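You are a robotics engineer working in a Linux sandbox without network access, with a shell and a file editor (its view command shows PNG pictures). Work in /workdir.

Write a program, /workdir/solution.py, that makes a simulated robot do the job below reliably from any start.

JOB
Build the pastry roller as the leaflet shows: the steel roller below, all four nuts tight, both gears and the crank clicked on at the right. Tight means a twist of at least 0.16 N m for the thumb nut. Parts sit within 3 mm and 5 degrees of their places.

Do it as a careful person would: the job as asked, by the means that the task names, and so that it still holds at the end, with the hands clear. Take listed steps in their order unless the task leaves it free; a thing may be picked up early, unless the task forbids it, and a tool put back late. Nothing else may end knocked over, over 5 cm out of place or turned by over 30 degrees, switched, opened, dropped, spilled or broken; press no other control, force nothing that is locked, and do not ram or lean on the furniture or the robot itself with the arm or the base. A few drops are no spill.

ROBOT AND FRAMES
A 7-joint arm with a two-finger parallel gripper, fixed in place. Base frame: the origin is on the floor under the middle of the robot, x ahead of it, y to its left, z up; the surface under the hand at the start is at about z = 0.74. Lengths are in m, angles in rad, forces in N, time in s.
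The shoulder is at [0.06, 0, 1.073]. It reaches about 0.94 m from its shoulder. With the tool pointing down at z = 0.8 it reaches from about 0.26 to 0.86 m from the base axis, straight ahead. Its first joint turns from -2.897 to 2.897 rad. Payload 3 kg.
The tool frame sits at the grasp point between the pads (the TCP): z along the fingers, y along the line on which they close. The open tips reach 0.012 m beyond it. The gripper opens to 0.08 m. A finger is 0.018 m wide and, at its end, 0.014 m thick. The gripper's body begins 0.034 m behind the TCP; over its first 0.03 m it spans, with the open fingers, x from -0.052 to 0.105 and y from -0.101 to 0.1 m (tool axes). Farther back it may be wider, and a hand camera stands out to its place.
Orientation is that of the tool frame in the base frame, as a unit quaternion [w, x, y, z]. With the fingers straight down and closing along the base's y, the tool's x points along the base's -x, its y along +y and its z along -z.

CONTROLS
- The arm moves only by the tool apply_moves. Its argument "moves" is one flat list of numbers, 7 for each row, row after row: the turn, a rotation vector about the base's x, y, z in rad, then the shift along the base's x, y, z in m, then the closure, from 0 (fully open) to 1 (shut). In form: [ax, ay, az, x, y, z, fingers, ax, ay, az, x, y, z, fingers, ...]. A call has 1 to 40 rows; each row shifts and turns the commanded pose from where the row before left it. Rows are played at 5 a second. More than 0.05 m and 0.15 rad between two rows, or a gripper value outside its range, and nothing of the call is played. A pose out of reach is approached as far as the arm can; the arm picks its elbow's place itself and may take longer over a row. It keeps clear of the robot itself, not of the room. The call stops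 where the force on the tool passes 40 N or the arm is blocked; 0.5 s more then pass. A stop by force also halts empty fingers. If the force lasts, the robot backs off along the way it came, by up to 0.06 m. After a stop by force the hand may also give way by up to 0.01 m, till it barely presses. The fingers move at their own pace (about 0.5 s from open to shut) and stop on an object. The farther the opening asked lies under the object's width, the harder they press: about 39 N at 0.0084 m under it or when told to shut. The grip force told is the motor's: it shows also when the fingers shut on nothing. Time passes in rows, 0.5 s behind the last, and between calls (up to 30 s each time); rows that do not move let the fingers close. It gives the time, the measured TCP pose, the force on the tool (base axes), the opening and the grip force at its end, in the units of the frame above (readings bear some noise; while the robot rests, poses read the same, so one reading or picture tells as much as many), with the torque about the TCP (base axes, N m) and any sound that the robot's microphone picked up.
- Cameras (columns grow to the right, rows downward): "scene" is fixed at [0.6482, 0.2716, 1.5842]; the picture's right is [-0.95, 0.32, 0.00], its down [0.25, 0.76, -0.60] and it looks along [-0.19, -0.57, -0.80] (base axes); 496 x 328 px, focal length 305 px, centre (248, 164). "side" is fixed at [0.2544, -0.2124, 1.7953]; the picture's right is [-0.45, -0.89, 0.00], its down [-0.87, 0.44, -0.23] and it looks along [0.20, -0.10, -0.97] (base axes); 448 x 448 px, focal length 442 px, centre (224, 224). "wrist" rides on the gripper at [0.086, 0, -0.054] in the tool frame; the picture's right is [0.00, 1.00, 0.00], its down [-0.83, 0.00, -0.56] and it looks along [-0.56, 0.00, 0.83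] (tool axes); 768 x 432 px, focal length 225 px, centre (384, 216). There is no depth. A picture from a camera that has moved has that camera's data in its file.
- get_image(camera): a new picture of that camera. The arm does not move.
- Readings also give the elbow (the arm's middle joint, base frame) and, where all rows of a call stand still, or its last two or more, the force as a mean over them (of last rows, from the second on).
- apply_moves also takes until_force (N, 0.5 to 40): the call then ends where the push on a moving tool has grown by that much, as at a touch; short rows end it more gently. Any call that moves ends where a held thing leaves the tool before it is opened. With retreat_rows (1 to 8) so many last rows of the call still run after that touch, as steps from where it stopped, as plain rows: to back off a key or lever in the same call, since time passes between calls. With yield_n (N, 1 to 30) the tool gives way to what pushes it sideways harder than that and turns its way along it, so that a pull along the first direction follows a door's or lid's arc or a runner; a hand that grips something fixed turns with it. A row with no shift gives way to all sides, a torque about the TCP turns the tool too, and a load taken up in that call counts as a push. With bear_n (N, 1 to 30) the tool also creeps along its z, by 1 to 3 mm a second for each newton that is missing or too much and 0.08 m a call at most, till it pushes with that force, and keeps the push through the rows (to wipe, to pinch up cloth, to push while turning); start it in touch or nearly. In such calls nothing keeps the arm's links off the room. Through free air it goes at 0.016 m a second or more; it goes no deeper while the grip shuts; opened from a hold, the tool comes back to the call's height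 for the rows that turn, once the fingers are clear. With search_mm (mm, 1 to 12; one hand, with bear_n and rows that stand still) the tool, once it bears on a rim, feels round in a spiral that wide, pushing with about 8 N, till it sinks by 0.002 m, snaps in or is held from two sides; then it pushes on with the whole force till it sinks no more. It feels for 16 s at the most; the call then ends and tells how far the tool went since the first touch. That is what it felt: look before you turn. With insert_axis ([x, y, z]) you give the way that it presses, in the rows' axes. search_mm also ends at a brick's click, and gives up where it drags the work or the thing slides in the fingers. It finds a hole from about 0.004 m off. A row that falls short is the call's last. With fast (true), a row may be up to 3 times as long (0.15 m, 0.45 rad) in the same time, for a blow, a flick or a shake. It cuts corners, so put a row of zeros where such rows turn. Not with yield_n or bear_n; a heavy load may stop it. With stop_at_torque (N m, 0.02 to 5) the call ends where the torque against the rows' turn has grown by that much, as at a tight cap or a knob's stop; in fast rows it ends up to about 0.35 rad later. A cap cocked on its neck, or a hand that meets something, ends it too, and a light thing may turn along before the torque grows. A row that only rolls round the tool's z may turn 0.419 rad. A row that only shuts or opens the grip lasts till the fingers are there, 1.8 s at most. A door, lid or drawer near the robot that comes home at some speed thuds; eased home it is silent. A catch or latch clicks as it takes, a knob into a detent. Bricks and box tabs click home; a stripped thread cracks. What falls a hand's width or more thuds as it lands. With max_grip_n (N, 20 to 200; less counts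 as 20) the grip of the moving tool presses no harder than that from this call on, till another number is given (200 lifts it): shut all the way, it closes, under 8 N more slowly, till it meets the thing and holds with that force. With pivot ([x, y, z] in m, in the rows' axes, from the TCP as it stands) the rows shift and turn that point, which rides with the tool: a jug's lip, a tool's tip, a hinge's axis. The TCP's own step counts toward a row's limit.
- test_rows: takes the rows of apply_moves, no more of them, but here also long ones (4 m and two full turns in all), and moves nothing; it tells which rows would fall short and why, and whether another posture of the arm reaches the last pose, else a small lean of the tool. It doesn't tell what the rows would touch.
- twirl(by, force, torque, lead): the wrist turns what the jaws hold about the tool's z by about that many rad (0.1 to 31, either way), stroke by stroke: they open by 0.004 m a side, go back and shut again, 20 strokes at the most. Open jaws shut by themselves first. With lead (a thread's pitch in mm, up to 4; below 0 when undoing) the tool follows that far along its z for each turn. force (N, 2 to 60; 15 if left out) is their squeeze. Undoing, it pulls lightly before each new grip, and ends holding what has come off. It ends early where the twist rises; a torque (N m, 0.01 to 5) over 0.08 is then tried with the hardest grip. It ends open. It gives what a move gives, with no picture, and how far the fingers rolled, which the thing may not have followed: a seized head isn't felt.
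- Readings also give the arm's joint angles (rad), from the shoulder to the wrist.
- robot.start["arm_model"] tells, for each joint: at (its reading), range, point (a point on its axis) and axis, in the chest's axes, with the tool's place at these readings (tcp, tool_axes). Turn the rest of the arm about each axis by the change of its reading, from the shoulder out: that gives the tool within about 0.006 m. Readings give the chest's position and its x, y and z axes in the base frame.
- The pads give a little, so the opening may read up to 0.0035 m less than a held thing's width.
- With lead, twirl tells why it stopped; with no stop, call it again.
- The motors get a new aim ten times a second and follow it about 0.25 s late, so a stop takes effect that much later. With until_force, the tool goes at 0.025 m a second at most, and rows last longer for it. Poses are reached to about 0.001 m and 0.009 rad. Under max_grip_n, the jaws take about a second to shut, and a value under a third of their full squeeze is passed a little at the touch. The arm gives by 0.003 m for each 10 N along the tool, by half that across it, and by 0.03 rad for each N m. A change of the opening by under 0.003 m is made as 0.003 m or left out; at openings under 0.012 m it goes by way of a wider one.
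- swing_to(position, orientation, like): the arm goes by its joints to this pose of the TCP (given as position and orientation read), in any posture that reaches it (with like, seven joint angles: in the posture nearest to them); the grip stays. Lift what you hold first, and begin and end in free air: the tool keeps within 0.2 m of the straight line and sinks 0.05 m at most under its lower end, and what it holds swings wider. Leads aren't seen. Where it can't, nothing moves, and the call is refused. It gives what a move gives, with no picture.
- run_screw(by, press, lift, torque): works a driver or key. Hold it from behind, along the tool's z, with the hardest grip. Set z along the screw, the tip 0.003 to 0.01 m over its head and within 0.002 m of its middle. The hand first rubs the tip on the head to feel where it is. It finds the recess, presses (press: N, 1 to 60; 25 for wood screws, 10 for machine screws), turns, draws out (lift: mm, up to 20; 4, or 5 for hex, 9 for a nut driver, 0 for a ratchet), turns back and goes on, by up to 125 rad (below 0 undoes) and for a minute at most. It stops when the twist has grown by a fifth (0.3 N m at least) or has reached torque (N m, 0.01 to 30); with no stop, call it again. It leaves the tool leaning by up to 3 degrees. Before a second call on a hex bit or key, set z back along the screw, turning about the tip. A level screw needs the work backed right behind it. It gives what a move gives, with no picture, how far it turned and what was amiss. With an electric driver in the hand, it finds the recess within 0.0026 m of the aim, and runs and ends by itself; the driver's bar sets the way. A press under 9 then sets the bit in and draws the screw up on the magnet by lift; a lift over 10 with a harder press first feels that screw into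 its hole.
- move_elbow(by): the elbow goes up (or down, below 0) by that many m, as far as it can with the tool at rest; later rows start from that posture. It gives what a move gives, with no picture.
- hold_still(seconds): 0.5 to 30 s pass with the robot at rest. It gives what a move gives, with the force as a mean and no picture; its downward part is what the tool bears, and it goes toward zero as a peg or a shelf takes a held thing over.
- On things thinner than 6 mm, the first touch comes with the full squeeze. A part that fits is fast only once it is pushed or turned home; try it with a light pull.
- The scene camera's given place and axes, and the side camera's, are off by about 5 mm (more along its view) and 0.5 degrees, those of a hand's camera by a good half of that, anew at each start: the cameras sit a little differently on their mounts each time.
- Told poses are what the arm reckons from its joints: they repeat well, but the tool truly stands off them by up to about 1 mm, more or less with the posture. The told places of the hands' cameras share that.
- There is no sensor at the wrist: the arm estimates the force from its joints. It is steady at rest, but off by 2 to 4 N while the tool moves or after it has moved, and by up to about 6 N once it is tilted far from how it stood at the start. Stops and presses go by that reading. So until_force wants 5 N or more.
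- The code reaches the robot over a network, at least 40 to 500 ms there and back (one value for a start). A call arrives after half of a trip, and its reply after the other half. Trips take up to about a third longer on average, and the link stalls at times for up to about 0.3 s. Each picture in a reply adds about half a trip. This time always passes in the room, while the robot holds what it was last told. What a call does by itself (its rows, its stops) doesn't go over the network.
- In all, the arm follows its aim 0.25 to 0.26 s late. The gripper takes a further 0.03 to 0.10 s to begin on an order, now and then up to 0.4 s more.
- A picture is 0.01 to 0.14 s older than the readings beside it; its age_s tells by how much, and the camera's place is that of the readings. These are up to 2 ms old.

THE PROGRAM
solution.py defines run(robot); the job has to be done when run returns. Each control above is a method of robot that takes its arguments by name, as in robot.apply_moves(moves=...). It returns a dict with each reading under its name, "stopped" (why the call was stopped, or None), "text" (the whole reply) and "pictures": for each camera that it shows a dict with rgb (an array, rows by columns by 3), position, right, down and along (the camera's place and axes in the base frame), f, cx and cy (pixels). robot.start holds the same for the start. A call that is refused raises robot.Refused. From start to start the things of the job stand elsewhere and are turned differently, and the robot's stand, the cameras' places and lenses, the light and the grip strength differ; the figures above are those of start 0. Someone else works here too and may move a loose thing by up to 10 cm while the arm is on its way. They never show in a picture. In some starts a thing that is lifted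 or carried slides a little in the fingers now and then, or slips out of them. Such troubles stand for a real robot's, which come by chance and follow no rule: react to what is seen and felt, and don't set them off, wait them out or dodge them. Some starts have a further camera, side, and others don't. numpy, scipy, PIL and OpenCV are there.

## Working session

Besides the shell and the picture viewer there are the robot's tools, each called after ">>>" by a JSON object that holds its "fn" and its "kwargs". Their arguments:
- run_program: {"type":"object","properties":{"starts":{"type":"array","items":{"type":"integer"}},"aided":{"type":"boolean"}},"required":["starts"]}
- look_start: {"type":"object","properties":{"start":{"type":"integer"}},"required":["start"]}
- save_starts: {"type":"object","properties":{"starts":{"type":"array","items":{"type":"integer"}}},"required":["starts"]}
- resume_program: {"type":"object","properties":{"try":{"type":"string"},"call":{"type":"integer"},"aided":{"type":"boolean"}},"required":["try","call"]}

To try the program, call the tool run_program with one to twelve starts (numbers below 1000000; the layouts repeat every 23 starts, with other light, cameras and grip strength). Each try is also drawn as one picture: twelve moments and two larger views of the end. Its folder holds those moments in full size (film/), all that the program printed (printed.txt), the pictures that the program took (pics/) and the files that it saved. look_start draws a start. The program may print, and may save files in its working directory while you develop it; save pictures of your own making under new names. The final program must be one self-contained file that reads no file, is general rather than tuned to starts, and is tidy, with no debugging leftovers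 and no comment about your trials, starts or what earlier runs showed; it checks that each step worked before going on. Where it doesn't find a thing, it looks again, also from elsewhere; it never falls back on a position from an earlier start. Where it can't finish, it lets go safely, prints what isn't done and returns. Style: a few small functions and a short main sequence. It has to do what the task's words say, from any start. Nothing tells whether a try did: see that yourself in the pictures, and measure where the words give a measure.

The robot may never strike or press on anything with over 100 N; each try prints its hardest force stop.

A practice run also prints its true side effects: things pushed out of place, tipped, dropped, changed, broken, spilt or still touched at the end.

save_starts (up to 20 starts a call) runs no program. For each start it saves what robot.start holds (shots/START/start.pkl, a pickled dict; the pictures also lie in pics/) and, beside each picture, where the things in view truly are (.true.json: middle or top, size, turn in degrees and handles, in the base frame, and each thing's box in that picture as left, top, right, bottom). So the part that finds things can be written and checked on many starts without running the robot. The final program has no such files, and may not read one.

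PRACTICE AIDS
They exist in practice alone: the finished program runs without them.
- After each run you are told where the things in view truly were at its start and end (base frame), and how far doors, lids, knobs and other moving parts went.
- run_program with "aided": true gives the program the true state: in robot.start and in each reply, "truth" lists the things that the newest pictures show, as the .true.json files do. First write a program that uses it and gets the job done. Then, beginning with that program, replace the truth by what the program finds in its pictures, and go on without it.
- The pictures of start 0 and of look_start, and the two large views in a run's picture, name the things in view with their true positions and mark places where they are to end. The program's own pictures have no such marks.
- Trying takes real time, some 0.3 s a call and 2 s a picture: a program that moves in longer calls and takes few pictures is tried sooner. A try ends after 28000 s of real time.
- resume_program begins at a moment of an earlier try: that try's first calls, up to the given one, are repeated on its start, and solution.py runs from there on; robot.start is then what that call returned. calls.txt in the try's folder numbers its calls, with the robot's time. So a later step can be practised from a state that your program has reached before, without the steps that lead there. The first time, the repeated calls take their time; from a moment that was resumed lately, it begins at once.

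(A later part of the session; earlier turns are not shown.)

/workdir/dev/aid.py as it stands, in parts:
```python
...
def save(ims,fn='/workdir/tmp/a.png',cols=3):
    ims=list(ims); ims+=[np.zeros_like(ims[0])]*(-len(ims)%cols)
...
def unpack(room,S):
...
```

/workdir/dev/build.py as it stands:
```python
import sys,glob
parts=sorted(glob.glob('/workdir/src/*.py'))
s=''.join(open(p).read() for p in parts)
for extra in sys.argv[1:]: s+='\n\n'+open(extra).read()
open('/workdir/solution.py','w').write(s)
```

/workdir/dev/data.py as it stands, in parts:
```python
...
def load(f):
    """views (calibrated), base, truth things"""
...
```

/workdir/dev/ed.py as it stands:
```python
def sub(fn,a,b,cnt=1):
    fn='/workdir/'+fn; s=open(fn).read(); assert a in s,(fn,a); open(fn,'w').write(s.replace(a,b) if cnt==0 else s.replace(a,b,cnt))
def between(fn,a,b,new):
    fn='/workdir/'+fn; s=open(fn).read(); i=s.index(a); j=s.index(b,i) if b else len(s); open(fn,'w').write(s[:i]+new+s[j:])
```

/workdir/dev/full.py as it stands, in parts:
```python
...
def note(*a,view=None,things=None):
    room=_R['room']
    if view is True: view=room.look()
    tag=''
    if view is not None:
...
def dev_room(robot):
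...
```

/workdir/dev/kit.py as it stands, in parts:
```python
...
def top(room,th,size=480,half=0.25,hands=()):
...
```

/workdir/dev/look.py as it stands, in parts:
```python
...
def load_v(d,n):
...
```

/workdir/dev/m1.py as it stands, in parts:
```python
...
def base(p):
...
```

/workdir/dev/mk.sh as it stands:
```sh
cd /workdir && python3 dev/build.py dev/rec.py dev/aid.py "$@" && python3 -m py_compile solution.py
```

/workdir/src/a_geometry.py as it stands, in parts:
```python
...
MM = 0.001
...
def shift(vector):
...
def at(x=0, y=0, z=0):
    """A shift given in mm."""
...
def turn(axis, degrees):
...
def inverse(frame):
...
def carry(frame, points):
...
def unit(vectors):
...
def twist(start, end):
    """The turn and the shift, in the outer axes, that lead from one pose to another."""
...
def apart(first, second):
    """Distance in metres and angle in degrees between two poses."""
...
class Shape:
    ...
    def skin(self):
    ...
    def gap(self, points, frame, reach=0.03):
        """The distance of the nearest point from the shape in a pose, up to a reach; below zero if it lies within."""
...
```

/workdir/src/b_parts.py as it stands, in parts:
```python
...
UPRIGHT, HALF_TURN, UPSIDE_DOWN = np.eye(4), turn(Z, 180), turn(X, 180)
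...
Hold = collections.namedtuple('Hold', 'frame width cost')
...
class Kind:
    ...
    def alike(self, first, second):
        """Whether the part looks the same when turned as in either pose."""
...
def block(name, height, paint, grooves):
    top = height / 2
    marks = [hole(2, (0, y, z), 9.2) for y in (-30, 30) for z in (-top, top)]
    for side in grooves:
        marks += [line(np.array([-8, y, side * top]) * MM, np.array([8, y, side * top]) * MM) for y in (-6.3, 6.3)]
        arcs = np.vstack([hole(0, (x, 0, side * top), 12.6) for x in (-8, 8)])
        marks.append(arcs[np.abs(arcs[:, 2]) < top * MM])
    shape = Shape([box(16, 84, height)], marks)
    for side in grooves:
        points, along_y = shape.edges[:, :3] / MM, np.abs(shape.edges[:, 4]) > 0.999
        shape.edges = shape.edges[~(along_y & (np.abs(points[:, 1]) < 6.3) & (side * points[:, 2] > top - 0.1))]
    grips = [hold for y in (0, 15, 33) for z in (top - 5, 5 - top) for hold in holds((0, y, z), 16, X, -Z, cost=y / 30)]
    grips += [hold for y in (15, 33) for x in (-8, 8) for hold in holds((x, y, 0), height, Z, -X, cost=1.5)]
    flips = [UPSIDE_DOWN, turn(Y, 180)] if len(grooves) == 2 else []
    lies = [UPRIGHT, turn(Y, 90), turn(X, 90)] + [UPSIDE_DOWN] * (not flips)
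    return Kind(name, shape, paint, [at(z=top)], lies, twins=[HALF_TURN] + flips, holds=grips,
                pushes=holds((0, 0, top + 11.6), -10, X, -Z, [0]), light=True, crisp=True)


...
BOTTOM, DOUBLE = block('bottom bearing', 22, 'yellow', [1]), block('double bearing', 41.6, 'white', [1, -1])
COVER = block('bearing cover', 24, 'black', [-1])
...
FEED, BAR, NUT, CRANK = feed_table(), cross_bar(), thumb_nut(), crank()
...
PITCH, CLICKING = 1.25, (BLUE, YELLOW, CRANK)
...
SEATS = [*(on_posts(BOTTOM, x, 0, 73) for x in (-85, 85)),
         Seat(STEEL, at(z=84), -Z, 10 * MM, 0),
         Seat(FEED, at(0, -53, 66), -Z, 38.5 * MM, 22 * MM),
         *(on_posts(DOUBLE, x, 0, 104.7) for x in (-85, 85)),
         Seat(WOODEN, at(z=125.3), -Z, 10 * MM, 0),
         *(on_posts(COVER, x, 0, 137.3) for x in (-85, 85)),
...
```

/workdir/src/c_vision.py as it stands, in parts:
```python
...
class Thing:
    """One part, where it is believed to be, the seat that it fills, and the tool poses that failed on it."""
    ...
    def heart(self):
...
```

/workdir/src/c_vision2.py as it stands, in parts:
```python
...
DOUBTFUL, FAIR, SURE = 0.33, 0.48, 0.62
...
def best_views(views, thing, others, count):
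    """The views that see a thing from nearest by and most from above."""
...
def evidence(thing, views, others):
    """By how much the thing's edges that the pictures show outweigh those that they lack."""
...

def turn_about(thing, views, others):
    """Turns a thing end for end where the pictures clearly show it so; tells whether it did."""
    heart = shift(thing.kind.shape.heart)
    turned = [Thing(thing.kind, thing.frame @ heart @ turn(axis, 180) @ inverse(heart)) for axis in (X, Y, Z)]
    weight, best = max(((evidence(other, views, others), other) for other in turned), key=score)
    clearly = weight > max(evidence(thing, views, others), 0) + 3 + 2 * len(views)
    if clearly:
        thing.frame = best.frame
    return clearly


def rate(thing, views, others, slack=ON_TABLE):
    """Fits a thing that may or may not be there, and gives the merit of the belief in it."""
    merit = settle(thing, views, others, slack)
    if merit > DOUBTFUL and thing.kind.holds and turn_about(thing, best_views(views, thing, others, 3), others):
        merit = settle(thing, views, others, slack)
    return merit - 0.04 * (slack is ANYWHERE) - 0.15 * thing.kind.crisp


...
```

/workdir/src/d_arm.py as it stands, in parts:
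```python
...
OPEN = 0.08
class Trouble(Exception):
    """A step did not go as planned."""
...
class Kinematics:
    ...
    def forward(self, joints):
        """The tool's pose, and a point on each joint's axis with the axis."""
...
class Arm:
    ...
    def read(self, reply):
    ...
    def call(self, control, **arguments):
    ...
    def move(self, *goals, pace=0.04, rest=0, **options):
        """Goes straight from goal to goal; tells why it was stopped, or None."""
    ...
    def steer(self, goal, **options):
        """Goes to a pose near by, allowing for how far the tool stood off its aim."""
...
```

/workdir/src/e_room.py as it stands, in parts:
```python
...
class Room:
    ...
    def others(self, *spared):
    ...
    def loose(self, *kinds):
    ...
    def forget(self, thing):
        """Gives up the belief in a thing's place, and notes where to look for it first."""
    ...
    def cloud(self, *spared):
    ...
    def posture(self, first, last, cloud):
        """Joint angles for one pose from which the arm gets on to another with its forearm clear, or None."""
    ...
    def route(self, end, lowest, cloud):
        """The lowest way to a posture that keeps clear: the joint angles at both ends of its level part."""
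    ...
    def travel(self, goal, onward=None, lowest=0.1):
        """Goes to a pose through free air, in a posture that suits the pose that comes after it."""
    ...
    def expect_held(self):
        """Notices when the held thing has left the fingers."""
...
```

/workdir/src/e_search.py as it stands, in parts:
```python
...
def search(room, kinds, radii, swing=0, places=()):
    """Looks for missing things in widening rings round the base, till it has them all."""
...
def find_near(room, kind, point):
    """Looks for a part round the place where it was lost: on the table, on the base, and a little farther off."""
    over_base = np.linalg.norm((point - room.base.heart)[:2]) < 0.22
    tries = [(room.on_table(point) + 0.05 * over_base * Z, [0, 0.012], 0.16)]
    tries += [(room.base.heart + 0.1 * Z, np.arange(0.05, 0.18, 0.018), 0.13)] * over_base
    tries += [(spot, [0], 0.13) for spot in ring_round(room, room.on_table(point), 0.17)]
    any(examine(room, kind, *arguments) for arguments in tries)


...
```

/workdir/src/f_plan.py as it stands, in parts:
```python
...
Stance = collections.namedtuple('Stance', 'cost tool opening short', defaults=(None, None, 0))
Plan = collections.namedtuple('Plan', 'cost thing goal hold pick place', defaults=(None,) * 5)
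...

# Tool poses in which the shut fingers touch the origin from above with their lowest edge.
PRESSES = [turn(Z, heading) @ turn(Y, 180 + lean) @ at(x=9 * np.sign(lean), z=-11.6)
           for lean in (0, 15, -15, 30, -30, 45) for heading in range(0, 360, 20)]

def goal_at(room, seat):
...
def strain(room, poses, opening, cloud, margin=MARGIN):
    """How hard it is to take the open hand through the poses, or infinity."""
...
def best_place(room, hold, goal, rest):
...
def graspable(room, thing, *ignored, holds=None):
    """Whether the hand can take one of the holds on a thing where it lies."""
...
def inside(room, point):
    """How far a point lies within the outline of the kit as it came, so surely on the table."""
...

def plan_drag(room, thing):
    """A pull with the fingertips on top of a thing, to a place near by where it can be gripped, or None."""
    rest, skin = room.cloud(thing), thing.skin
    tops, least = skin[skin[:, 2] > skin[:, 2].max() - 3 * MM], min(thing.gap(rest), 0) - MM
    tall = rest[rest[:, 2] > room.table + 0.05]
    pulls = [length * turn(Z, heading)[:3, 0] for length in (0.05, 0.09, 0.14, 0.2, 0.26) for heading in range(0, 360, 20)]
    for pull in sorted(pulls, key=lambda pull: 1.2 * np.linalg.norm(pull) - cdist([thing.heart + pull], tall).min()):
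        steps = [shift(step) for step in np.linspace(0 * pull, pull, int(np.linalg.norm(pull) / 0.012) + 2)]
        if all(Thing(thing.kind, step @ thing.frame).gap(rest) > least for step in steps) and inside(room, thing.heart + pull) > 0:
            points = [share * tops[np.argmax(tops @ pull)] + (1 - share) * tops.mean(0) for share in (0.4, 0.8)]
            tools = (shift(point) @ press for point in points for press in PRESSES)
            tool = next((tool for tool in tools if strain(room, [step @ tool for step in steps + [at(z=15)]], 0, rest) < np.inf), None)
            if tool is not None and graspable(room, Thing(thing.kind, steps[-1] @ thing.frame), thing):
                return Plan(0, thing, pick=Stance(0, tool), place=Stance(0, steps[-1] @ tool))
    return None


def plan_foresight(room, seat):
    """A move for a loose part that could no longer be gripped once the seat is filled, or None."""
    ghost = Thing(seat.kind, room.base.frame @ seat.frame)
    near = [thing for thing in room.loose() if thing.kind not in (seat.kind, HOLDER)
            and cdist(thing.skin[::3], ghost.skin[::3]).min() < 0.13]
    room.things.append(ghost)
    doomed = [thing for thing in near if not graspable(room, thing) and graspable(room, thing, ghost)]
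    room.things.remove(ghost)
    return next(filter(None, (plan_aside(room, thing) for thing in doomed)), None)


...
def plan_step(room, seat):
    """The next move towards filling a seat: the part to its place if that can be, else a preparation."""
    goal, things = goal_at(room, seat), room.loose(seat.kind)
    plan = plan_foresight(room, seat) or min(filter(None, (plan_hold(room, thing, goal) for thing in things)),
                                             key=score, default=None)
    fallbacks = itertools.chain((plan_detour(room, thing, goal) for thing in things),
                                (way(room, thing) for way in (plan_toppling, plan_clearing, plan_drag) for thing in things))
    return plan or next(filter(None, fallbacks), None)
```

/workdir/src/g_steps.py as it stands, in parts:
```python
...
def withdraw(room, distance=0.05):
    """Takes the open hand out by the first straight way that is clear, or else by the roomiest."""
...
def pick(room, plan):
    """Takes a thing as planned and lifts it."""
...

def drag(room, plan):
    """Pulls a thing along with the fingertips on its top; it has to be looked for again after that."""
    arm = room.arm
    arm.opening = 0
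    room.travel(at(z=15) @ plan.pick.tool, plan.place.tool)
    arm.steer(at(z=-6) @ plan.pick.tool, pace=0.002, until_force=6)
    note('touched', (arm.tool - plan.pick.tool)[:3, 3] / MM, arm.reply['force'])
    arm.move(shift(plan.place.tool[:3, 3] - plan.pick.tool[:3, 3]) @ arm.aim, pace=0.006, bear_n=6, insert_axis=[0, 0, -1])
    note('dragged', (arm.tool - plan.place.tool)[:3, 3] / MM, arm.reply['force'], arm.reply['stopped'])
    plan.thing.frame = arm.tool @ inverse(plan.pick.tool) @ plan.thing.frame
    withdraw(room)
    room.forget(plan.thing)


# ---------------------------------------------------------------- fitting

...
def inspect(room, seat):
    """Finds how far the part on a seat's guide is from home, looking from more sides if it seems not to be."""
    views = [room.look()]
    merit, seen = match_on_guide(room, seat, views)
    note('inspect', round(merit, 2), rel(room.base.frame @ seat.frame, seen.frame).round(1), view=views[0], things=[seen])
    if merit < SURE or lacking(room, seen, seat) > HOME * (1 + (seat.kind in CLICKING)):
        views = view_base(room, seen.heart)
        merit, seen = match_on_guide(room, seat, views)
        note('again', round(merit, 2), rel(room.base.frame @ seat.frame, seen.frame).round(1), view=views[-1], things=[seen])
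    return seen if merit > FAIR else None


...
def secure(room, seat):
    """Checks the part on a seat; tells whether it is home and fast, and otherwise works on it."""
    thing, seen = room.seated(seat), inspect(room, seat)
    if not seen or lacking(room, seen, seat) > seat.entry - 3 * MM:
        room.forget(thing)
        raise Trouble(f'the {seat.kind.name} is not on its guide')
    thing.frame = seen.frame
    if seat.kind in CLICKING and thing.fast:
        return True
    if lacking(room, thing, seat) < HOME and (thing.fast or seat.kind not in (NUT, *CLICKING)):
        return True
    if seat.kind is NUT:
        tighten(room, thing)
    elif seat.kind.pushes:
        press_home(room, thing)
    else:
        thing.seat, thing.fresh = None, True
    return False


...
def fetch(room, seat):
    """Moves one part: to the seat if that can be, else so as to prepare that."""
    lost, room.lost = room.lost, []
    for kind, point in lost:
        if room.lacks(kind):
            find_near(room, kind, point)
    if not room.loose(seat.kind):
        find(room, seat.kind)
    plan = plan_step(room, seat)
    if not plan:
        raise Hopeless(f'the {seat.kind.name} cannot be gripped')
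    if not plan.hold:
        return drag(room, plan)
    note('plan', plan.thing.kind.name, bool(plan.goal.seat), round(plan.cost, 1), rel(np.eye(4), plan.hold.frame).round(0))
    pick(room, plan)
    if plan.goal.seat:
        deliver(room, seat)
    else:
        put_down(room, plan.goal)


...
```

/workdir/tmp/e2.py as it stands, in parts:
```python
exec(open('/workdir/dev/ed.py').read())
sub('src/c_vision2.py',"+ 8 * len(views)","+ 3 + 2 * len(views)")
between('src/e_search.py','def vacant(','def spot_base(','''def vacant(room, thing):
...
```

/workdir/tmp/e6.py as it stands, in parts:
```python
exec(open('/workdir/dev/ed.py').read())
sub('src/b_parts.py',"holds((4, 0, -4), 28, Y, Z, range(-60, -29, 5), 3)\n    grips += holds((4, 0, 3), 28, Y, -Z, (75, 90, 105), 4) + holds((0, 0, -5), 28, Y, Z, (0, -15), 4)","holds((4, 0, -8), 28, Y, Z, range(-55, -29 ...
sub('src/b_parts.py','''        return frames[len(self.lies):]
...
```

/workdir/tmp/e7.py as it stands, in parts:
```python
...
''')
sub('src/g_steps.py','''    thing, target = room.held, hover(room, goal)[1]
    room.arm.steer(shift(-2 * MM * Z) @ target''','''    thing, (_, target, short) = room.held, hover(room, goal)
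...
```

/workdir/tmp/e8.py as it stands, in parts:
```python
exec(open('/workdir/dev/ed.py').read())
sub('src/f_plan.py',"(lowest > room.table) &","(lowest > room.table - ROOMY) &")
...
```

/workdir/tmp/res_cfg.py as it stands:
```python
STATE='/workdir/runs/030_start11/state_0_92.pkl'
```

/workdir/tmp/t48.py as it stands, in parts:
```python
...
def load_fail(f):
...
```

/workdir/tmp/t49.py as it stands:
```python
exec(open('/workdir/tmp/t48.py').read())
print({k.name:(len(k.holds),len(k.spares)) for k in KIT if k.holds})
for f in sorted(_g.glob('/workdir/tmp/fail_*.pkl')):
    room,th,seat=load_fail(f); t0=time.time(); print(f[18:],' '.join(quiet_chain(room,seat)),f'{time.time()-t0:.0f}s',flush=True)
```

>>> {"fn": "resume_program", "kwargs": {"try": "030_start11", "call": 92, "aided": true}}

```text
start 11: the program crashed; ended at 146 s after 6 calls; force stops 1, the hardest at 40 N; side effects: none; picture: runs/031_start11/film.png
truly, at the start (base frame, m): roller base middle [0.654, -0.032, 0.826], turned -87.0 degrees; bottom bearing middle [0.589, 0.121, 0.751], turned 62.0 degrees; bottom bearing middle [0.736, 0.147, 0.751], turned -155.0 degrees; double bearing middle [0.616, 0.222, 0.761], turned 45.0 degrees; double bearing middle [0.742, 0.263, 0.761], turned -16.0 degrees; bearing cover middle [0.764, 0.007, 0.752], turned -167.0 degrees; bearing cover middle [0.481, 0.137, 0.752], turned 87.0 degrees; steel roller middle [0.446, -0.057, 0.768], turned 180.0 degrees; wooden roller middle [0.518, -0.046, 0.768], turned 180.0 degrees; feed table middle [0.623, 0.421, 0.792], turned 1.0 degrees; cross bar middle [0.461, 0.282, 0.756], turned -96.0 degrees; cross bar middle [0.513, 0.277, 0.756], turned -96.0 degrees; yellow gear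 middle [0.463, -0.358, 0.768], turned 166.0 degrees; blue gear middle [0.451, -0.409, 0.768], turned 166.0 degrees; thumb nut middle [0.455, -0.205, 0.748], turned 90.0 degrees; thumb nut middle [0.435, -0.286, 0.748], turned 95.0 degrees
truly, at the end (base frame, m): roller base middle [0.654, -0.032, 0.826], turned -87.0 degrees; bottom bearing middle [0.589, 0.121, 0.751], turned 62.0 degrees; bottom bearing middle [0.736, 0.147, 0.751], turned -155.0 degrees; double bearing middle [0.616, 0.222, 0.761], turned 45.0 degrees; double bearing middle [0.742, 0.263, 0.761], turned -16.0 degrees; bearing cover middle [0.764, 0.007, 0.752], turned -167.0 degrees; bearing cover middle [0.481, 0.137, 0.752], turned 87.0 degrees; steel roller middle [0.446, -0.057, 0.768], turned 180.0 degrees; wooden roller middle [0.518, -0.046, 0.768], turned 180.0 degrees; feed table middle [0.623, 0.421, 0.792], turned 1.0 degrees; cross bar middle [0.461, 0.282, 0.756], turned -96.0 degrees; cross bar middle [0.513, 0.277, 0.756], turned -96.0 degrees; yellow gear middle [0.463, -0.358, 0.768], turned 166.0 degrees; blue gear middle [0.451, -0.409, 0.768], turned 166.0 degrees; thumb nut middle [0.462, -0.218, 0.748], turned 91.0 degrees; thumb nut middle [0.435, -0.286, 0.748], turned 95.0 degrees
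Traceback (most recent call last):
  File "solution.py", line 1861, in run
    h0=th.heart; note('DRAG',kind.name,lean,pull*1000); drag(room,plan); n=len(room.things); k,p=room.lost.pop(); find_near(room,k,p)
                                                                                                                  ~~~~~~~~~^^^^^^^^^^
  File "solution.py", line 1105, in find_near
    tries += [(room.base.heart + 0.1 * Z, np.arange(0.05, 0.18, 0.018), 0.13)] * over_base
             ~~~~~~~~~~~~~~~~~~~~~~~~~~~~~~~~~~~~~~~~~~~~~~~~~~~~~~~~~~~~~~~~~~^~~~~~~~~~~
TypeError: can't multiply sequence by non-int of type 'numpy.bool'
```

```bash
cd /workdir; cat runs/031_start11/log.txt; cut -c1-700 runs/031_start11/calls.log | sed 's/joint angles[^|]*|//; s/orientation: [^|]*|//'; grep -n "near \* graspable\|\* over_base\|\* graspable" src/*.py
```

```text
#0 DRAG thumb nut 0 [ 35. -60.6  0. ] 
#4 touched [ 0.8 -0.3 0.9] [-0.1, -1.7, 0.3] 
#5 dragged [-23.7 44.  0.8] [0.5, 0.1, 1.9] stopped in row 5: the force on the tool passed its limit at 40 N (the readings are from after the stop); the commanded pose is now the measured one 
#1 apply_moves {'moves': '1 rows'} | t: 137.6 | position: [0.4468, -0.0377, 0.9241] |  force: [1.6, -1.2, -0.9] | torque: [-0.04, 0.13, -0.13] | width: 0.0 | finger_force: 27.9 | joint angles: [-0.058, -0.105, 0.044, 2.585, -0.291, 0.916, -0.579]
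#2 swing_to {'position': [0.4578171910966092, -0.20897710390403917, 0.8432512295374105], 'like': [-0.4509434022816318, 0.1688895014539255, -0.030402026094453104, 2.5683167464227084, 0.01379509796675064, 0.40450721781814425, -0.4935321493202122], 'orientation': [8.593443107214178e-05, 6.796464138718195e-05, 0.9999999806738047, 0.00016324359530150526]} | t: 139.2 | position: [0.4571, -0.2088, 0.8435] |  force: [0.6, -1.0, 1.1] | torque: [0.18, 0.02, -0.2] | width: 0.0 | finger_force: 27.8 | joint angles: [-0.442, 0.168, -0.04, 2.567, 0.021, 0.414, -0.503]
#3 apply_moves {'moves': '2 rows'} | t: 140.1 | position: [0.4587, -0.2094, 0.7834] |  force: [0.3, -1.1, -0.5] | torque: [0.1, 0.11, -0.04] | width: 0.0 | finger_force: 28.1 | joint angles: [-0.445, 0.353, -0.03, 2.536, 0.033, 0.253, -0.508]
#4 apply_moves {'moves': '11 rows', 'until_force': 6} | t: 142.6 | position: [0.459, -0.2096, 0.7695] |  force: [-0.1, -1.7, 0.3] | torque: [0.17, 0.11, 0.03] | width: 0.0 | finger_force: 28.5 |  stopped in row 9: the force on the tool changed by as much as was asked; the commanded pose now lies on the row's line, as far along as the tool got
#5 apply_moves {'moves': '12 rows', 'bear_n': 6, 'insert_axis': [0, 0, -1]} | t: 144.2 | position: [0.4695, -0.2259, 0.7694] |  force: [0.5, 0.1, 1.9] | torque: [-0.03, 0.1, -0.16] | width: 0.0 | finger_force: 0.1 |  stopped in row 5: the force on the tool passed its limit at 40 N (the readings are from after the stop); the commanded pose is now the measured one
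#6 apply_moves {'moves': '4 rows'} | t: 145.6 | position: [0.4688, -0.2266, 0.8192] |  force: [0.2, -0.3, 1.0] | torque: [-0.03, 0.08, -0.16] | width: 0.0 | finger_force: 0.0 | joint angles: [-0.464, 0.274, -0.037, 2.501, 0.026, 0.367, -0.527]
src/e_search.py:119:    tries = [(room.on_table(point) + 0.05 * over_base * Z, [0, 0.012], 0.16)]
src/e_search.py:120:    tries += [(room.base.heart + 0.1 * Z, np.arange(0.05, 0.18, 0.018), 0.13)] * over_base
src/f_plan.py:158:    for _ in range(4 * graspable(room, thing, holds=kind.holds + kind.spares)):
```

```bash
cd /workdir; sed -i 's/    over_base = np.linalg.norm((point - room.base.heart)\[:2\]) < 0.22/    over_base = int(np.linalg.norm((point - room.base.heart)[:2]) < 0.22)/' src/e_search.py; cat > dev/r_drag.py <<'E'
def drag2(room,plan,mode):
    arm=room.arm; arm.opening=0.003
    room.travel(at(z=15) @ plan.pick.tool, plan.place.tool)
    arm.steer(at(z=-6) @ plan.pick.tool, pace=0.002, until_force=6)
    note('touched', (arm.tool - plan.pick.tool)[:3, 3] / MM, arm.reply['force'])
    pull=plan.place.tool[:3, 3] - plan.pick.tool[:3, 3]
    if mode=='bear':
        arm.move(shift(pull) @ arm.aim, pace=0.003, bear_n=4, insert_axis=[0, 0, -1])
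    else:
        arm.move(at(z=-mode)@arm.aim,rest=2); note('pressed',arm.reply['force'])
        arm.move(shift(pull) @ arm.aim, pace=0.004)
    note('dragged', (arm.tool - plan.place.tool)[:3, 3] / MM, arm.reply['force'], arm.reply['stopped'])
    plan.thing.frame = arm.tool @ inverse(plan.pick.tool) @ plan.thing.frame
    withdraw(room); room.forget(plan.thing)
def run(robot):
    S=_pk.load(open(STATE,'rb')); robot.start={**S['start'],**robot.start}; room=dev_room(robot); unpack(room,S)
    for kind,lean,mode in ((NUT,0,2),(NUT,0,'bear'),(COVER,30,2),(NUT,-30,2),(CRANK,15,2),(DOUBLE,0,2),(BOTTOM,45,2),(BOTTOM,30,'bear'),(NUT,30,'bear')):
        try:
            th=room.loose(kind)[0]; rest=room.cloud(th); skin=th.skin; tops=skin[skin[:,2]>skin[:,2].max()-3*MM]; plan=None
            pulls=sorted([0.07*turn(Z,h)[:3,0] for h in range(0,360,20)],key=lambda p:-min(Thing(kind,shift(f*p)@th.frame).gap(rest) for f in (.3,.6,1)))
            for pull in [p for p in pulls if inside(room,th.heart+p)>0.02]:
                pt=0.4*tops[np.argmax(tops@pull)]+0.6*tops.mean(0)
                for h in range(0,360,20):
                    tool=shift(pt)@turn(Z,h)@turn(Y,180+lean)@at(x=9*np.sign(lean),z=-11.6)
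                    if not plan and strain(room,[shift(f*pull)@tool for f in (0,.3,.6,1)]+[at(z=15)@tool],0,rest)<np.inf: plan=Plan(0,th,pick=Stance(0,tool),place=Stance(0,shift(pull)@tool))
                if plan: break
            if not plan: continue
            h0=th.heart; note('DRAG',kind.name,lean,mode,pull*1000); drag2(room,plan,mode); n=len(room.things); k,p=room.lost.pop(); find_near(room,k,p)
            note('moved',(room.loose(kind)[-1].heart-h0)*1000)
        except Trouble as e: note('TROUBLE',str(e))
E
sh dev/mk.sh dev/full.py tmp/res_cfg.py dev/r_drag.py
```

```text
(no output)
```

>>> {"fn": "resume_program", "kwargs": {"try": "030_start11", "call": 92, "aided": true}}

```text
start 11: the program ran to its end; ended at 367 s after 155 calls; force stops 3, the hardest at 40 N; side effects: none; picture: runs/032_start11/film.png
truly, at the start (base frame, m): roller base middle [0.654, -0.032, 0.826], turned -87.0 degrees; bottom bearing middle [0.589, 0.121, 0.751], turned 62.0 degrees; bottom bearing middle [0.736, 0.147, 0.751], turned -155.0 degrees; double bearing middle [0.616, 0.222, 0.761], turned 45.0 degrees; double bearing middle [0.742, 0.263, 0.761], turned -16.0 degrees; bearing cover middle [0.764, 0.007, 0.752], turned -167.0 degrees; bearing cover middle [0.481, 0.137, 0.752], turned 87.0 degrees; steel roller middle [0.446, -0.057, 0.768], turned 180.0 degrees; wooden roller middle [0.518, -0.046, 0.768], turned 180.0 degrees; feed table middle [0.623, 0.421, 0.792], turned 1.0 degrees; cross bar middle [0.461, 0.282, 0.756], turned -96.0 degrees; cross bar middle [0.513, 0.277, 0.756], turned -96.0 degrees; yellow gear middle [0.463, -0.358, 0.768], turned 166.0 degrees; blue gear middle [0.451, -0.409, 0.768], turned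 166.0 degrees; thumb nut middle [0.455, -0.205, 0.748], turned 90.0 degrees; thumb nut middle [0.435, -0.286, 0.748], turned 95.0 degrees
truly, at the end (base frame, m): roller base middle [0.654, -0.032, 0.826], turned -87.0 degrees; bottom bearing middle [0.583, 0.152, 0.748], turned -106.0 degrees; bottom bearing middle [0.737, 0.138, 0.751], turned -156.0 degrees; double bearing middle [0.647, 0.168, 0.761], turned 46.0 degrees; double bearing middle [0.742, 0.263, 0.761], turned -16.0 degrees; bearing cover middle [0.753, -0.059, 0.752], turned -167.0 degrees; bearing cover middle [0.481, 0.137, 0.752], turned 87.0 degrees; steel roller middle [0.446, -0.057, 0.768], turned 180.0 degrees; wooden roller middle [0.518, -0.046, 0.768], turned 180.0 degrees; feed table middle [0.623, 0.421, 0.792], turned 1.0 degrees; cross bar middle [0.461, 0.282, 0.756], turned -96.0 degrees; cross bar middle [0.513, 0.277, 0.756], turned -96.0 degrees; yellow gear middle [0.463, -0.358, 0.768], turned 166.0 degrees; blue gear middle [0.451, -0.409, 0.768], turned 166.0 degrees; thumb nut middle [0.456, -0.207, 0.748], turned 90.0 degrees; thumb nut middle [0.429, -0.285, 0.748], turned 94.0 degrees
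```

```bash
cd /workdir; cat runs/032_start11/log.txt | cut -c1-200
```

```text
#0 DRAG thumb nut 0 2 [ 35. -60.6  0. ] 
#4 touched [ 0.3 -0.6 0.6] [1.4, -1.1, 1.0] 
#5 pressed [0.1, -0.4, 5.8] 
#6 dragged [-33.5 56.  0.8] [0.4, -0.2, 0.6] stopped in row 3: the force on the tool passed its limit at 40 N (the readings are from after the stop); the commanded pose is now the measured one 
#19 adopt thumb nut 0.84 [ 46. -21. 75.] [0. 0. 1.] [1]
#19 moved [ 0.9 -2.4 0. ] 
#19 DRAG thumb nut 0 bear [ 12.2 -68.9  0. ] 
#23 touched [ 0.4 -0.7 0.8] [-0.6, -1.3, 0.6] 
#24 dragged [-8.2 53.3 0.6] [-0.2, -0.9, 1.1] stopped in row 7: the force on the tool passed its limit at 40 N (the readings are from after the stop); the commanded pose is now the measured one 
#37 adopt thumb nut 0.83 [ 52. -20. 75.] [-0. 0. 1.] [2]
#37 moved [ 3.8 -13.4  0. ] 
#37 DRAG bearing cover 30 2 [-12.2 -68.9  0. ] 
#42 touched [0.2 0.4 0.8] [-1.7, -0.7, 2.6] 
#43 pressed [-1.5, 0.4, 5.1] 
#44 dragged [0.1 0.3 0.7] [-0.8, 0.6, 5.6] None 
#57 adopt bearing cover 0.82 [75. -6. 75.] [0. 0. 1.] [3]
#57 moved [-10.9 -66.8  0.3] 
#57 DRAG thumb nut -30 2 [65.8 23.9 0. ] 
#63 touched [0.1 1.1 0.9] [0.8, -0.3, 1.1] 
#64 pressed [1.2, 0.3, 6.4] 
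#65 dragged [ 1.  0.2 -1.6] [-0.3, 0.2, -0.9] None 
#79 adopt thumb nut 0.79 [ 43. -28. 75.] [ 0. -0. 1.] [4]
#79 moved [-5.9 0.5 0.3] 
#79 DRAG crank 15 2 [53.6 45.  0. ] 
#83 touched [ 0.5 -0.1 -1.7] [-0.4, -0.3, 1.0] 
#84 pressed [-0.5, -1.4, 4.3] 
#85 dragged [-21.6 -19.4 -2. ] [-0.3, 0.4, 1.5] stopped in row 12: the force on the tool passed its limit at 40 N (the readings are from after the stop); the commanded pose is now the measured one 
#98 adopt crank 0.66 [ 63. -34. 75.] [ 0.1 1. -0. ] [5]
#98 moved [23. 19.3 3.2] 
#98 DRAG double bearing 0 2 [ 35. -60.6  0. ] 
#102 touched [0.7 0.8 0.4] [0.8, -0.2, 1.1] 
#103 pressed [1.0, 0.2, 4.2] 
#104 dragged [-0.2 0.2 0.3] [1.3, 0.8, 6.4] None 
#117 adopt double bearing 0.73 [65. 17. 76.] [0. 0. 1.] [6]
#117 moved [ 31.4 -54.6 -0.3] 
#117 DRAG bottom bearing 45 2 [-12.2 68.9  0. ] 
#121 touched [-0.4 0.5 0.1] [1.5, -1.9, 1.2] 
#122 pressed [0.1, -2.7, 6.5] 
#123 dragged [-0.4 -0. -1.9] [2.6, -1.9, -1.6] None 
#136 adopt bottom bearing 0.73 [58. 15. 75.] [-1. 0. -0.] [7]
#136 moved [-6. 31. -3.1] 
#136 DRAG bottom bearing 30 bear [ 12.2 -68.9  0. ] 
#141 touched [0.5 0.1 0.5] [-0.5, -1.3, 0.8] 
#142 dragged [ -0.3 -1.1 -13.9] [0.0, 0.7, 0.2] None 
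#155 adopt bottom bearing 0.82 [74. 14. 75.] [ 0. -0. 1.] [8]
#155 moved [ 1.1 -8.9 -0. ] 
#155 DRAG thumb nut 30 bear [70. 0. 0.] 
#155 TROUBLE a pose is out of reach 
```

```bash
cd /workdir; cat > tmp/e9.py <<'E'
exec(open('/workdir/dev/ed.py').read())
between('src/f_plan.py','def plan_drag(','def plan_foresight(','''def pusher(room, thing, steps, everything, rest):
    """A pose of the shut hand, low behind a thing, from which it can push it through some shifts, or None."""
    skin, way = thing.skin, unit(steps[-1][:3, 3])
    middle = np.r_[skin.mean(0)[:2], skin[:, 2].min() + 4 * MM]
    rear = ((skin - middle) @ way)[np.abs((skin - middle) @ np.cross(Z, way)) < 14 * MM].min(initial=0)
    for tip, behind in itertools.product(TIPS, (8 * MM, 18 * MM)):
        tool = shift(middle + (rear - behind) * way) @ tip
        if (strain(room, [tool, at(z=25) @ tool, at(z=50) @ tool], 0, everything) < np.inf
                and strain(room, [step @ tool for step in steps], 0, rest) < np.inf):
            return tool
    return None


def plan_shove(room, thing):
    """A short push that slides a thing to a place where it can be gripped, or None."""
    everything, rest = room.cloud(), room.cloud(thing)
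    tall, least = rest[rest[:, 2] > room.table + 0.05], min(thing.gap(rest), 0) - MM
    slides = [length * turn(Z, heading)[:3, 0] for length in (0.05, 0.09, 0.14, 0.2, 0.26) for heading in range(0, 360, 15)]
    for slide in sorted(slides, key=lambda slide: 1.2 * np.linalg.norm(slide) - cdist([thing.heart + slide], tall).min()):
        steps = [shift(step) for step in np.linspace(0 * slide, slide, int(np.linalg.norm(slide) / 0.012) + 2)]
        ghosts = [Thing(thing.kind, step @ thing.frame) for step in steps]
        if (inside(room, ghosts[-1].heart) > -0.02 and all(ghost.gap(rest) > least for ghost in ghosts)
                and graspable(room, ghosts[-1], thing)):
            tool = pusher(room, thing, steps, everything, rest)
            if tool is not None:
                return Plan(0, thing, pick=Stance(0, tool), place=Stance(0, steps[-1] @ tool))
    return None


''')
sub('src/f_plan.py',"plan_drag)","plan_shove)")
sub('src/f_plan.py',"""# Tool poses in which the shut fingers touch the origin from above with their lowest edge.
PRESSES = [turn(Z, heading) @ turn(Y, 180 + lean) @ at(x=9 * np.sign(lean), z=-11.6)
           for lean in (0, 15, -15, 30, -30, 45) for heading in range(0, 360, 20)]""","""# Tool poses in which the lowest edge of the shut fingers is at the origin.
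TIPS = [turn(Z, heading) @ turn(Y, 180 + lean) @ at(x=9 * np.sign(lean), z=-11.6)
        for lean in (0, 12, -12, 25, -25, 35, 45) for heading in range(0, 360, 15)]""")
between('src/g_steps.py','def drag(','# ---------------------------------------------------------------- fitting','''def shove(room, plan):
    """Pushes a thing along with the shut fingers; it has to be looked for again after that."""
    arm, thing = room.arm, plan.thing
    arm.opening = 3 * MM
    room.travel(at(z=50) @ plan.pick.tool, plan.place.tool)
    stopped = arm.steer(plan.pick.tool, pace=0.005, until_force=8) or arm.move(plan.place.tool, pace=0.005, until_force=15)
    note('shoved', (arm.tool - plan.place.tool)[:3, 3] / MM, arm.reply['force'], stopped)
    thing.frame = shift((arm.tool - plan.pick.tool)[:3, 3] * (1, 1, 0)) @ thing.frame
    room.forget(thing)
    withdraw(room)


''')
sub('src/g_steps.py',"return drag(room, plan)","return shove(room, plan)")
E
python3 tmp/e9.py; OMP_NUM_THREADS=1 timeout 500 python3 tmp/t49.py
```

```text
{'bottom bearing': (480, 576), 'steel roller': (30, 576), 'feed table': (238, 1152), 'double bearing': (480, 576), 'wooden roller': (30, 576), 'bearing cover': (480, 576), 'cross bar': (84, 576), 'thumb nut': (34, 288), 'yellow gear': (60, 864), 'blue gear': (60, 864), 'crank': (280, 2304)}
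030_start11_14_2_1.pkl thum5 thum9 thum6 30s
030_start11_14_3_1.pkl NONE 22s
030_start11_17_2_1.pkl cran7 tips cran1 34s
030_start11_2_1_1.pkl stee11 stee1 6s
030_start11_6_0_1.pkl NONE 14s
030_start11_8_1_1.pkl drag50 bear8 bear6 21s
030_start1_14_2_1.pkl thum9 thum6 2s
030_start1_17_0_1.pkl cran10 cran1 35s
030_start1_1_0_1.pkl bott11 bott1 46s
030_start1_6_0_1.pkl NONE 2s
```

```bash
cd /workdir; cat > tmp/t50.py <<'E'
exec(open('/workdir/tmp/t48.py').read())
ims=[]
for f in ('030_start1_6_0_1','030_start11_6_0_1'):
    room,th,seat=load_fail(f'/workdir/tmp/fail_{f}.pkl'); ims.append(top(room,th,400))
save(ims,cols=2)
E
OMP_NUM_THREADS=1 timeout 500 python3 tmp/t50.py
```

```text
(no output)
```

View /workdir/tmp/a.png

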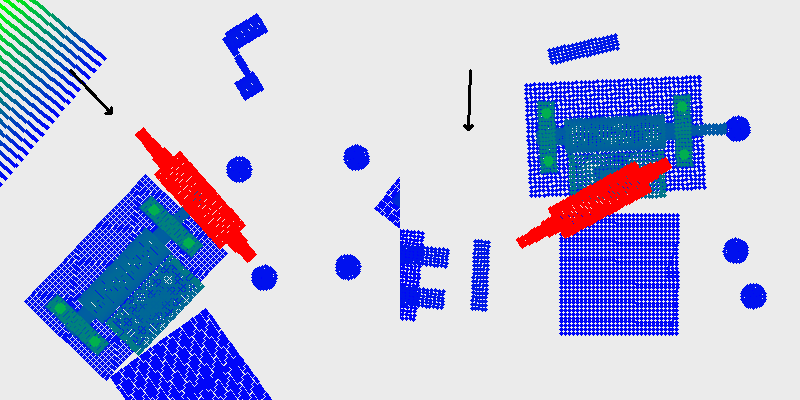

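```bash
cd /workdir; cat > tmp/t51.py <<'E'
exec(open('/workdir/dev/kit.py').read())
import re
res=collections.defaultdict(list)
for r in sorted(_g.glob('/workdir/runs/030*')):
    for l in open(r+'/log.txt'):
        m=re.search(r' (inspect|sight) .*\[(\d+)\]$',l.strip())
        if not m: continue
        room,v,ex=load_v(r,m.group(2)); th=ex[0] if ex else room.held
        if th is None or th.kind in (BAR,DOUBLE): continue
        if m.group(1)=='sight' and int(m.group(2))%3: continue
        o=[t for t in room.others() if not (t.seat and ex)]; heart=shift(th.kind.shape.heart)
        e0=evidence(th,[v],o); es=[evidence(Thing(th.kind,th.frame@heart@turn(a,180)@inverse(heart)),[v],o) for a in (X,Y,Z) if not th.kind.alike(UPRIGHT,turn(a,180))]
        res[m.group(1),th.kind.name].append(round(max(es)-max(e0,0)))
for k,v in sorted(res.items()): print(k,sorted(v)[::-1][:14])
E
OMP_NUM_THREADS=1 timeout 550 python3 tmp/t51.py
```

```text
('inspect', 'bearing cover') [0, -3, -3, -3, -4, -4, -4, -4, -4, -4, -4, -4, -4, -4]
('inspect', 'blue gear') [-4, -6, -26, -31, -32]
('inspect', 'bottom bearing') [0, -1, -1, -1, -2, -2, -2, -2, -2, -2, -3, -3, -3, -3]
('inspect', 'crank') [0, -43, -50, -52, -52]
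('inspect', 'feed table') [-58, -67, -71, -74, -81, -81, -85, -102]
('inspect', 'steel roller') [17, -7, -8, -12, -12, -12, -13, -17, -20]
('inspect', 'thumb nut') [0, -10, -15, -17, -17, -17, -18, -18, -18, -19, -19, -19, -19, -19]
('inspect', 'wooden roller') [-13, -13, -16, -17, -18, -19, -21]
('inspect', 'yellow gear') [0, 0, -4, -6, -10, -11, -22, -24]
('sight', 'bearing cover') [-1, -1, -1, -1, -1, -2, -2, -2, -2, -2, -2, -2, -2, -2]
('sight', 'blue gear') [0, -16, -20, -22, -25, -27, -32, -48, -52]
('sight', 'bottom bearing') [1, 0, 0, -1, -1, -2, -2, -2, -2, -2, -2, -2, -2, -2]
('sight', 'crank') [-12, -14, -16, -23, -23, -24, -26, -26, -30, -52]
('sight', 'feed table') [-38, -39, -40, -42, -55, -66, -67, -73, -75, -78, -79, -81, -81, -83]
('sight', 'steel roller') [7, 4, 4, 3, 1, 0, 0, -3, -4, -4, -6, -8, -8]
('sight', 'thumb nut') [-11, -11, -12, -13, -15, -15, -16, -16, -16, -16, -17, -17, -18, -19]
('sight', 'wooden roller') [2, 1, 1, 0, -1, -1, -2, -3, -4, -4, -6, -8, -9, -10]
('sight', 'yellow gear') [0, -21, -27, -29, -32, -35, -46, -50, -51, -56, -60]
```

```bash
cd /workdir; cat > tmp/e10.py <<'E'
exec(open('/workdir/dev/ed.py').read())
sub('src/b_parts.py',"np.array([8, y, side * top]) * MM) for y in (-6.3, 6.3)]","np.array([8, y, side * top]) * MM, 1.6 * MM)\n                  for y in (-6.3, 6.3)]")
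sub('src/c_vision2.py',"def turn_about(thing, views, others):","def turn_about(thing, views, others, margin=6):")
sub('src/c_vision2.py',"+ 3 + 2 * len(views)","+ margin * len(views)")
sub('src/c_vision2.py',"turn_about(thing, best_views(views, thing, others, 3), others):","turn_about(thing, best_views(views, thing, others, 3), others, 0.5):")
sub('src/c_vision2.py',"""    turned = [Thing(thing.kind, thing.frame @ heart @ turn(axis, 180) @ inverse(heart)) for axis in (X, Y, Z)]
    weight, best = max(((evidence(other, views, others), other) for other in turned), key=score)
""","""    turned = [Thing(thing.kind, thing.frame @ heart @ turn(axis, 180) @ inverse(heart))
              for axis in (X, Y, Z) if not thing.kind.alike(UPRIGHT, turn(axis, 180))]
    weight, best = max(((evidence(other, views, others), other) for other in turned), key=score, default=(0, None))
""")
sub('src/g_steps.py',"""    return seen if merit > FAIR else None
""","""    turn_about(seen, views, [thing for thing in room.others() if thing.seat is not seat])
    return seen if merit > FAIR else None
""")
sub('src/g_steps.py',"""    thing.frame = seen.frame
    if seat.kind in CLICKING and thing.fast:
""","""    thing.frame = seen.frame
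    if min(apart(thing.frame, frame)[1] for frame in goal_at(room, seat).frames) > 90:
        thing.seat, thing.fresh = None, True
        raise Trouble(f'the {seat.kind.name} is the wrong way round')
    if seat.kind in CLICKING and thing.fast:
""")
E
python3 tmp/e10.py; cat > dev/r_drop.py <<'E'
import os as _os2
_rng=np.random.default_rng([SEED,int(_os2.getcwd().split('start')[-1])])
for _i in range(11,15): SEATS[_i]=SEATS[_i]._replace(frame=at(z=7.5)@SEATS[_i].frame,entry=8*MM,leeway=4*MM)
def tighten(room,nut): nut.fast=True
_hover=hover; _seen=[]
def hover(room,goal):
    if goal.seat and not any(s is goal.seat for s in _seen):
        _seen.append(goal.seat)
        if _rng.random()<PROB:
            arm=room.arm; stance=best_place(room,Hold(inverse(room.in_hand),room.grip,0),goal._replace(margin=0.3*MM),room.cloud())
            if stance.cost<np.inf:
                g=shift(-goal.lead*goal.way)@stance.tool; cloud=room.cloud(); end=room.posture(g,stance.tool,cloud); up,over=room.route(end,0.1,cloud)
                P=[arm.aim]+[arm.model.forward(q)[0] for q in np.linspace(up,over,9)]+[g]; rows=[]
                for a,b in zip(P,P[1:]):
                    st=twist(a,b); n=int(max(np.linalg.norm(st[:3])/0.14,np.linalg.norm(st[3:])/0.045))+1; rows+=[[*(st/n),1]]*n
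                L=np.cumsum([np.linalg.norm(r[3:6])+0.03*np.linalg.norm(r[:3]) for r in rows]); f=_rng.random(); k=int(np.searchsorted(L,f*L[-1]))
                rows=np.array(rows[:k+3]+[[0]*6+[1]]*3); rows[max(k-1,0):k+3,6]=1-(room.grip+9*MM)/OPEN
                for i in range(0,len(rows),40): arm.call('apply_moves',moves=rows[i:i+40].ravel().tolist())
                arm.aim=arm.tool; note('DROP',room.held.kind.name,round(f,2),carry(inverse(room.base.frame),arm.tool[:3,3]).round(3)*1000,arm.width); room.expect_held()
    return _hover(room,goal)
E
echo "SEED=1; PROB=0.45" > tmp/drop_cfg.py; sh dev/mk.sh dev/full.py dev/r_all.py tmp/drop_cfg.py dev/r_drop.py; OMP_NUM_THREADS=1 python3 tmp/t42.py 030_start1 030_start2 030_start9 029_start5
```

```text
{'bottom bearing': 42, 'steel roller': 8, 'feed table': 43, 'double bearing': 21, 'wooden roller': 8, 'bearing cover': 42, 'cross bar': 24, 'thumb nut': 6, 'yellow gear': 6, 'blue gear': 6, 'crank': 96}
030_start1 bearin -5 bearin -7 blue g -15 bottom -10 bottom -16 crank -67 feed t -76 steel  -17 thumb  -16 thumb  -17 thumb  -20 thumb  -20 wooden -17 yellow -19
030_start2 bearin -0 bearin -13 blue g -25 bottom -15 bottom -18 crank -72 feed t -114 steel  -24 thumb  -16 thumb  -17 thumb  -19 thumb  -22 wooden -18 yellow -24
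030_start9 bearin -5 bearin -9 blue g -22 bottom -15 bottom -16 crank -72 feed t -86 steel  -23 thumb  -13 thumb  -15 thumb  -17 thumb  -18 wooden -18 yellow -14
029_start5 bearin -14 bearin -14 blue g -17 bottom -10 bottom -11 crank -66 feed t -89 steel  -27 thumb  -15 thumb  -19 thumb  -21 thumb  -21 wooden -19 yellow -13
```

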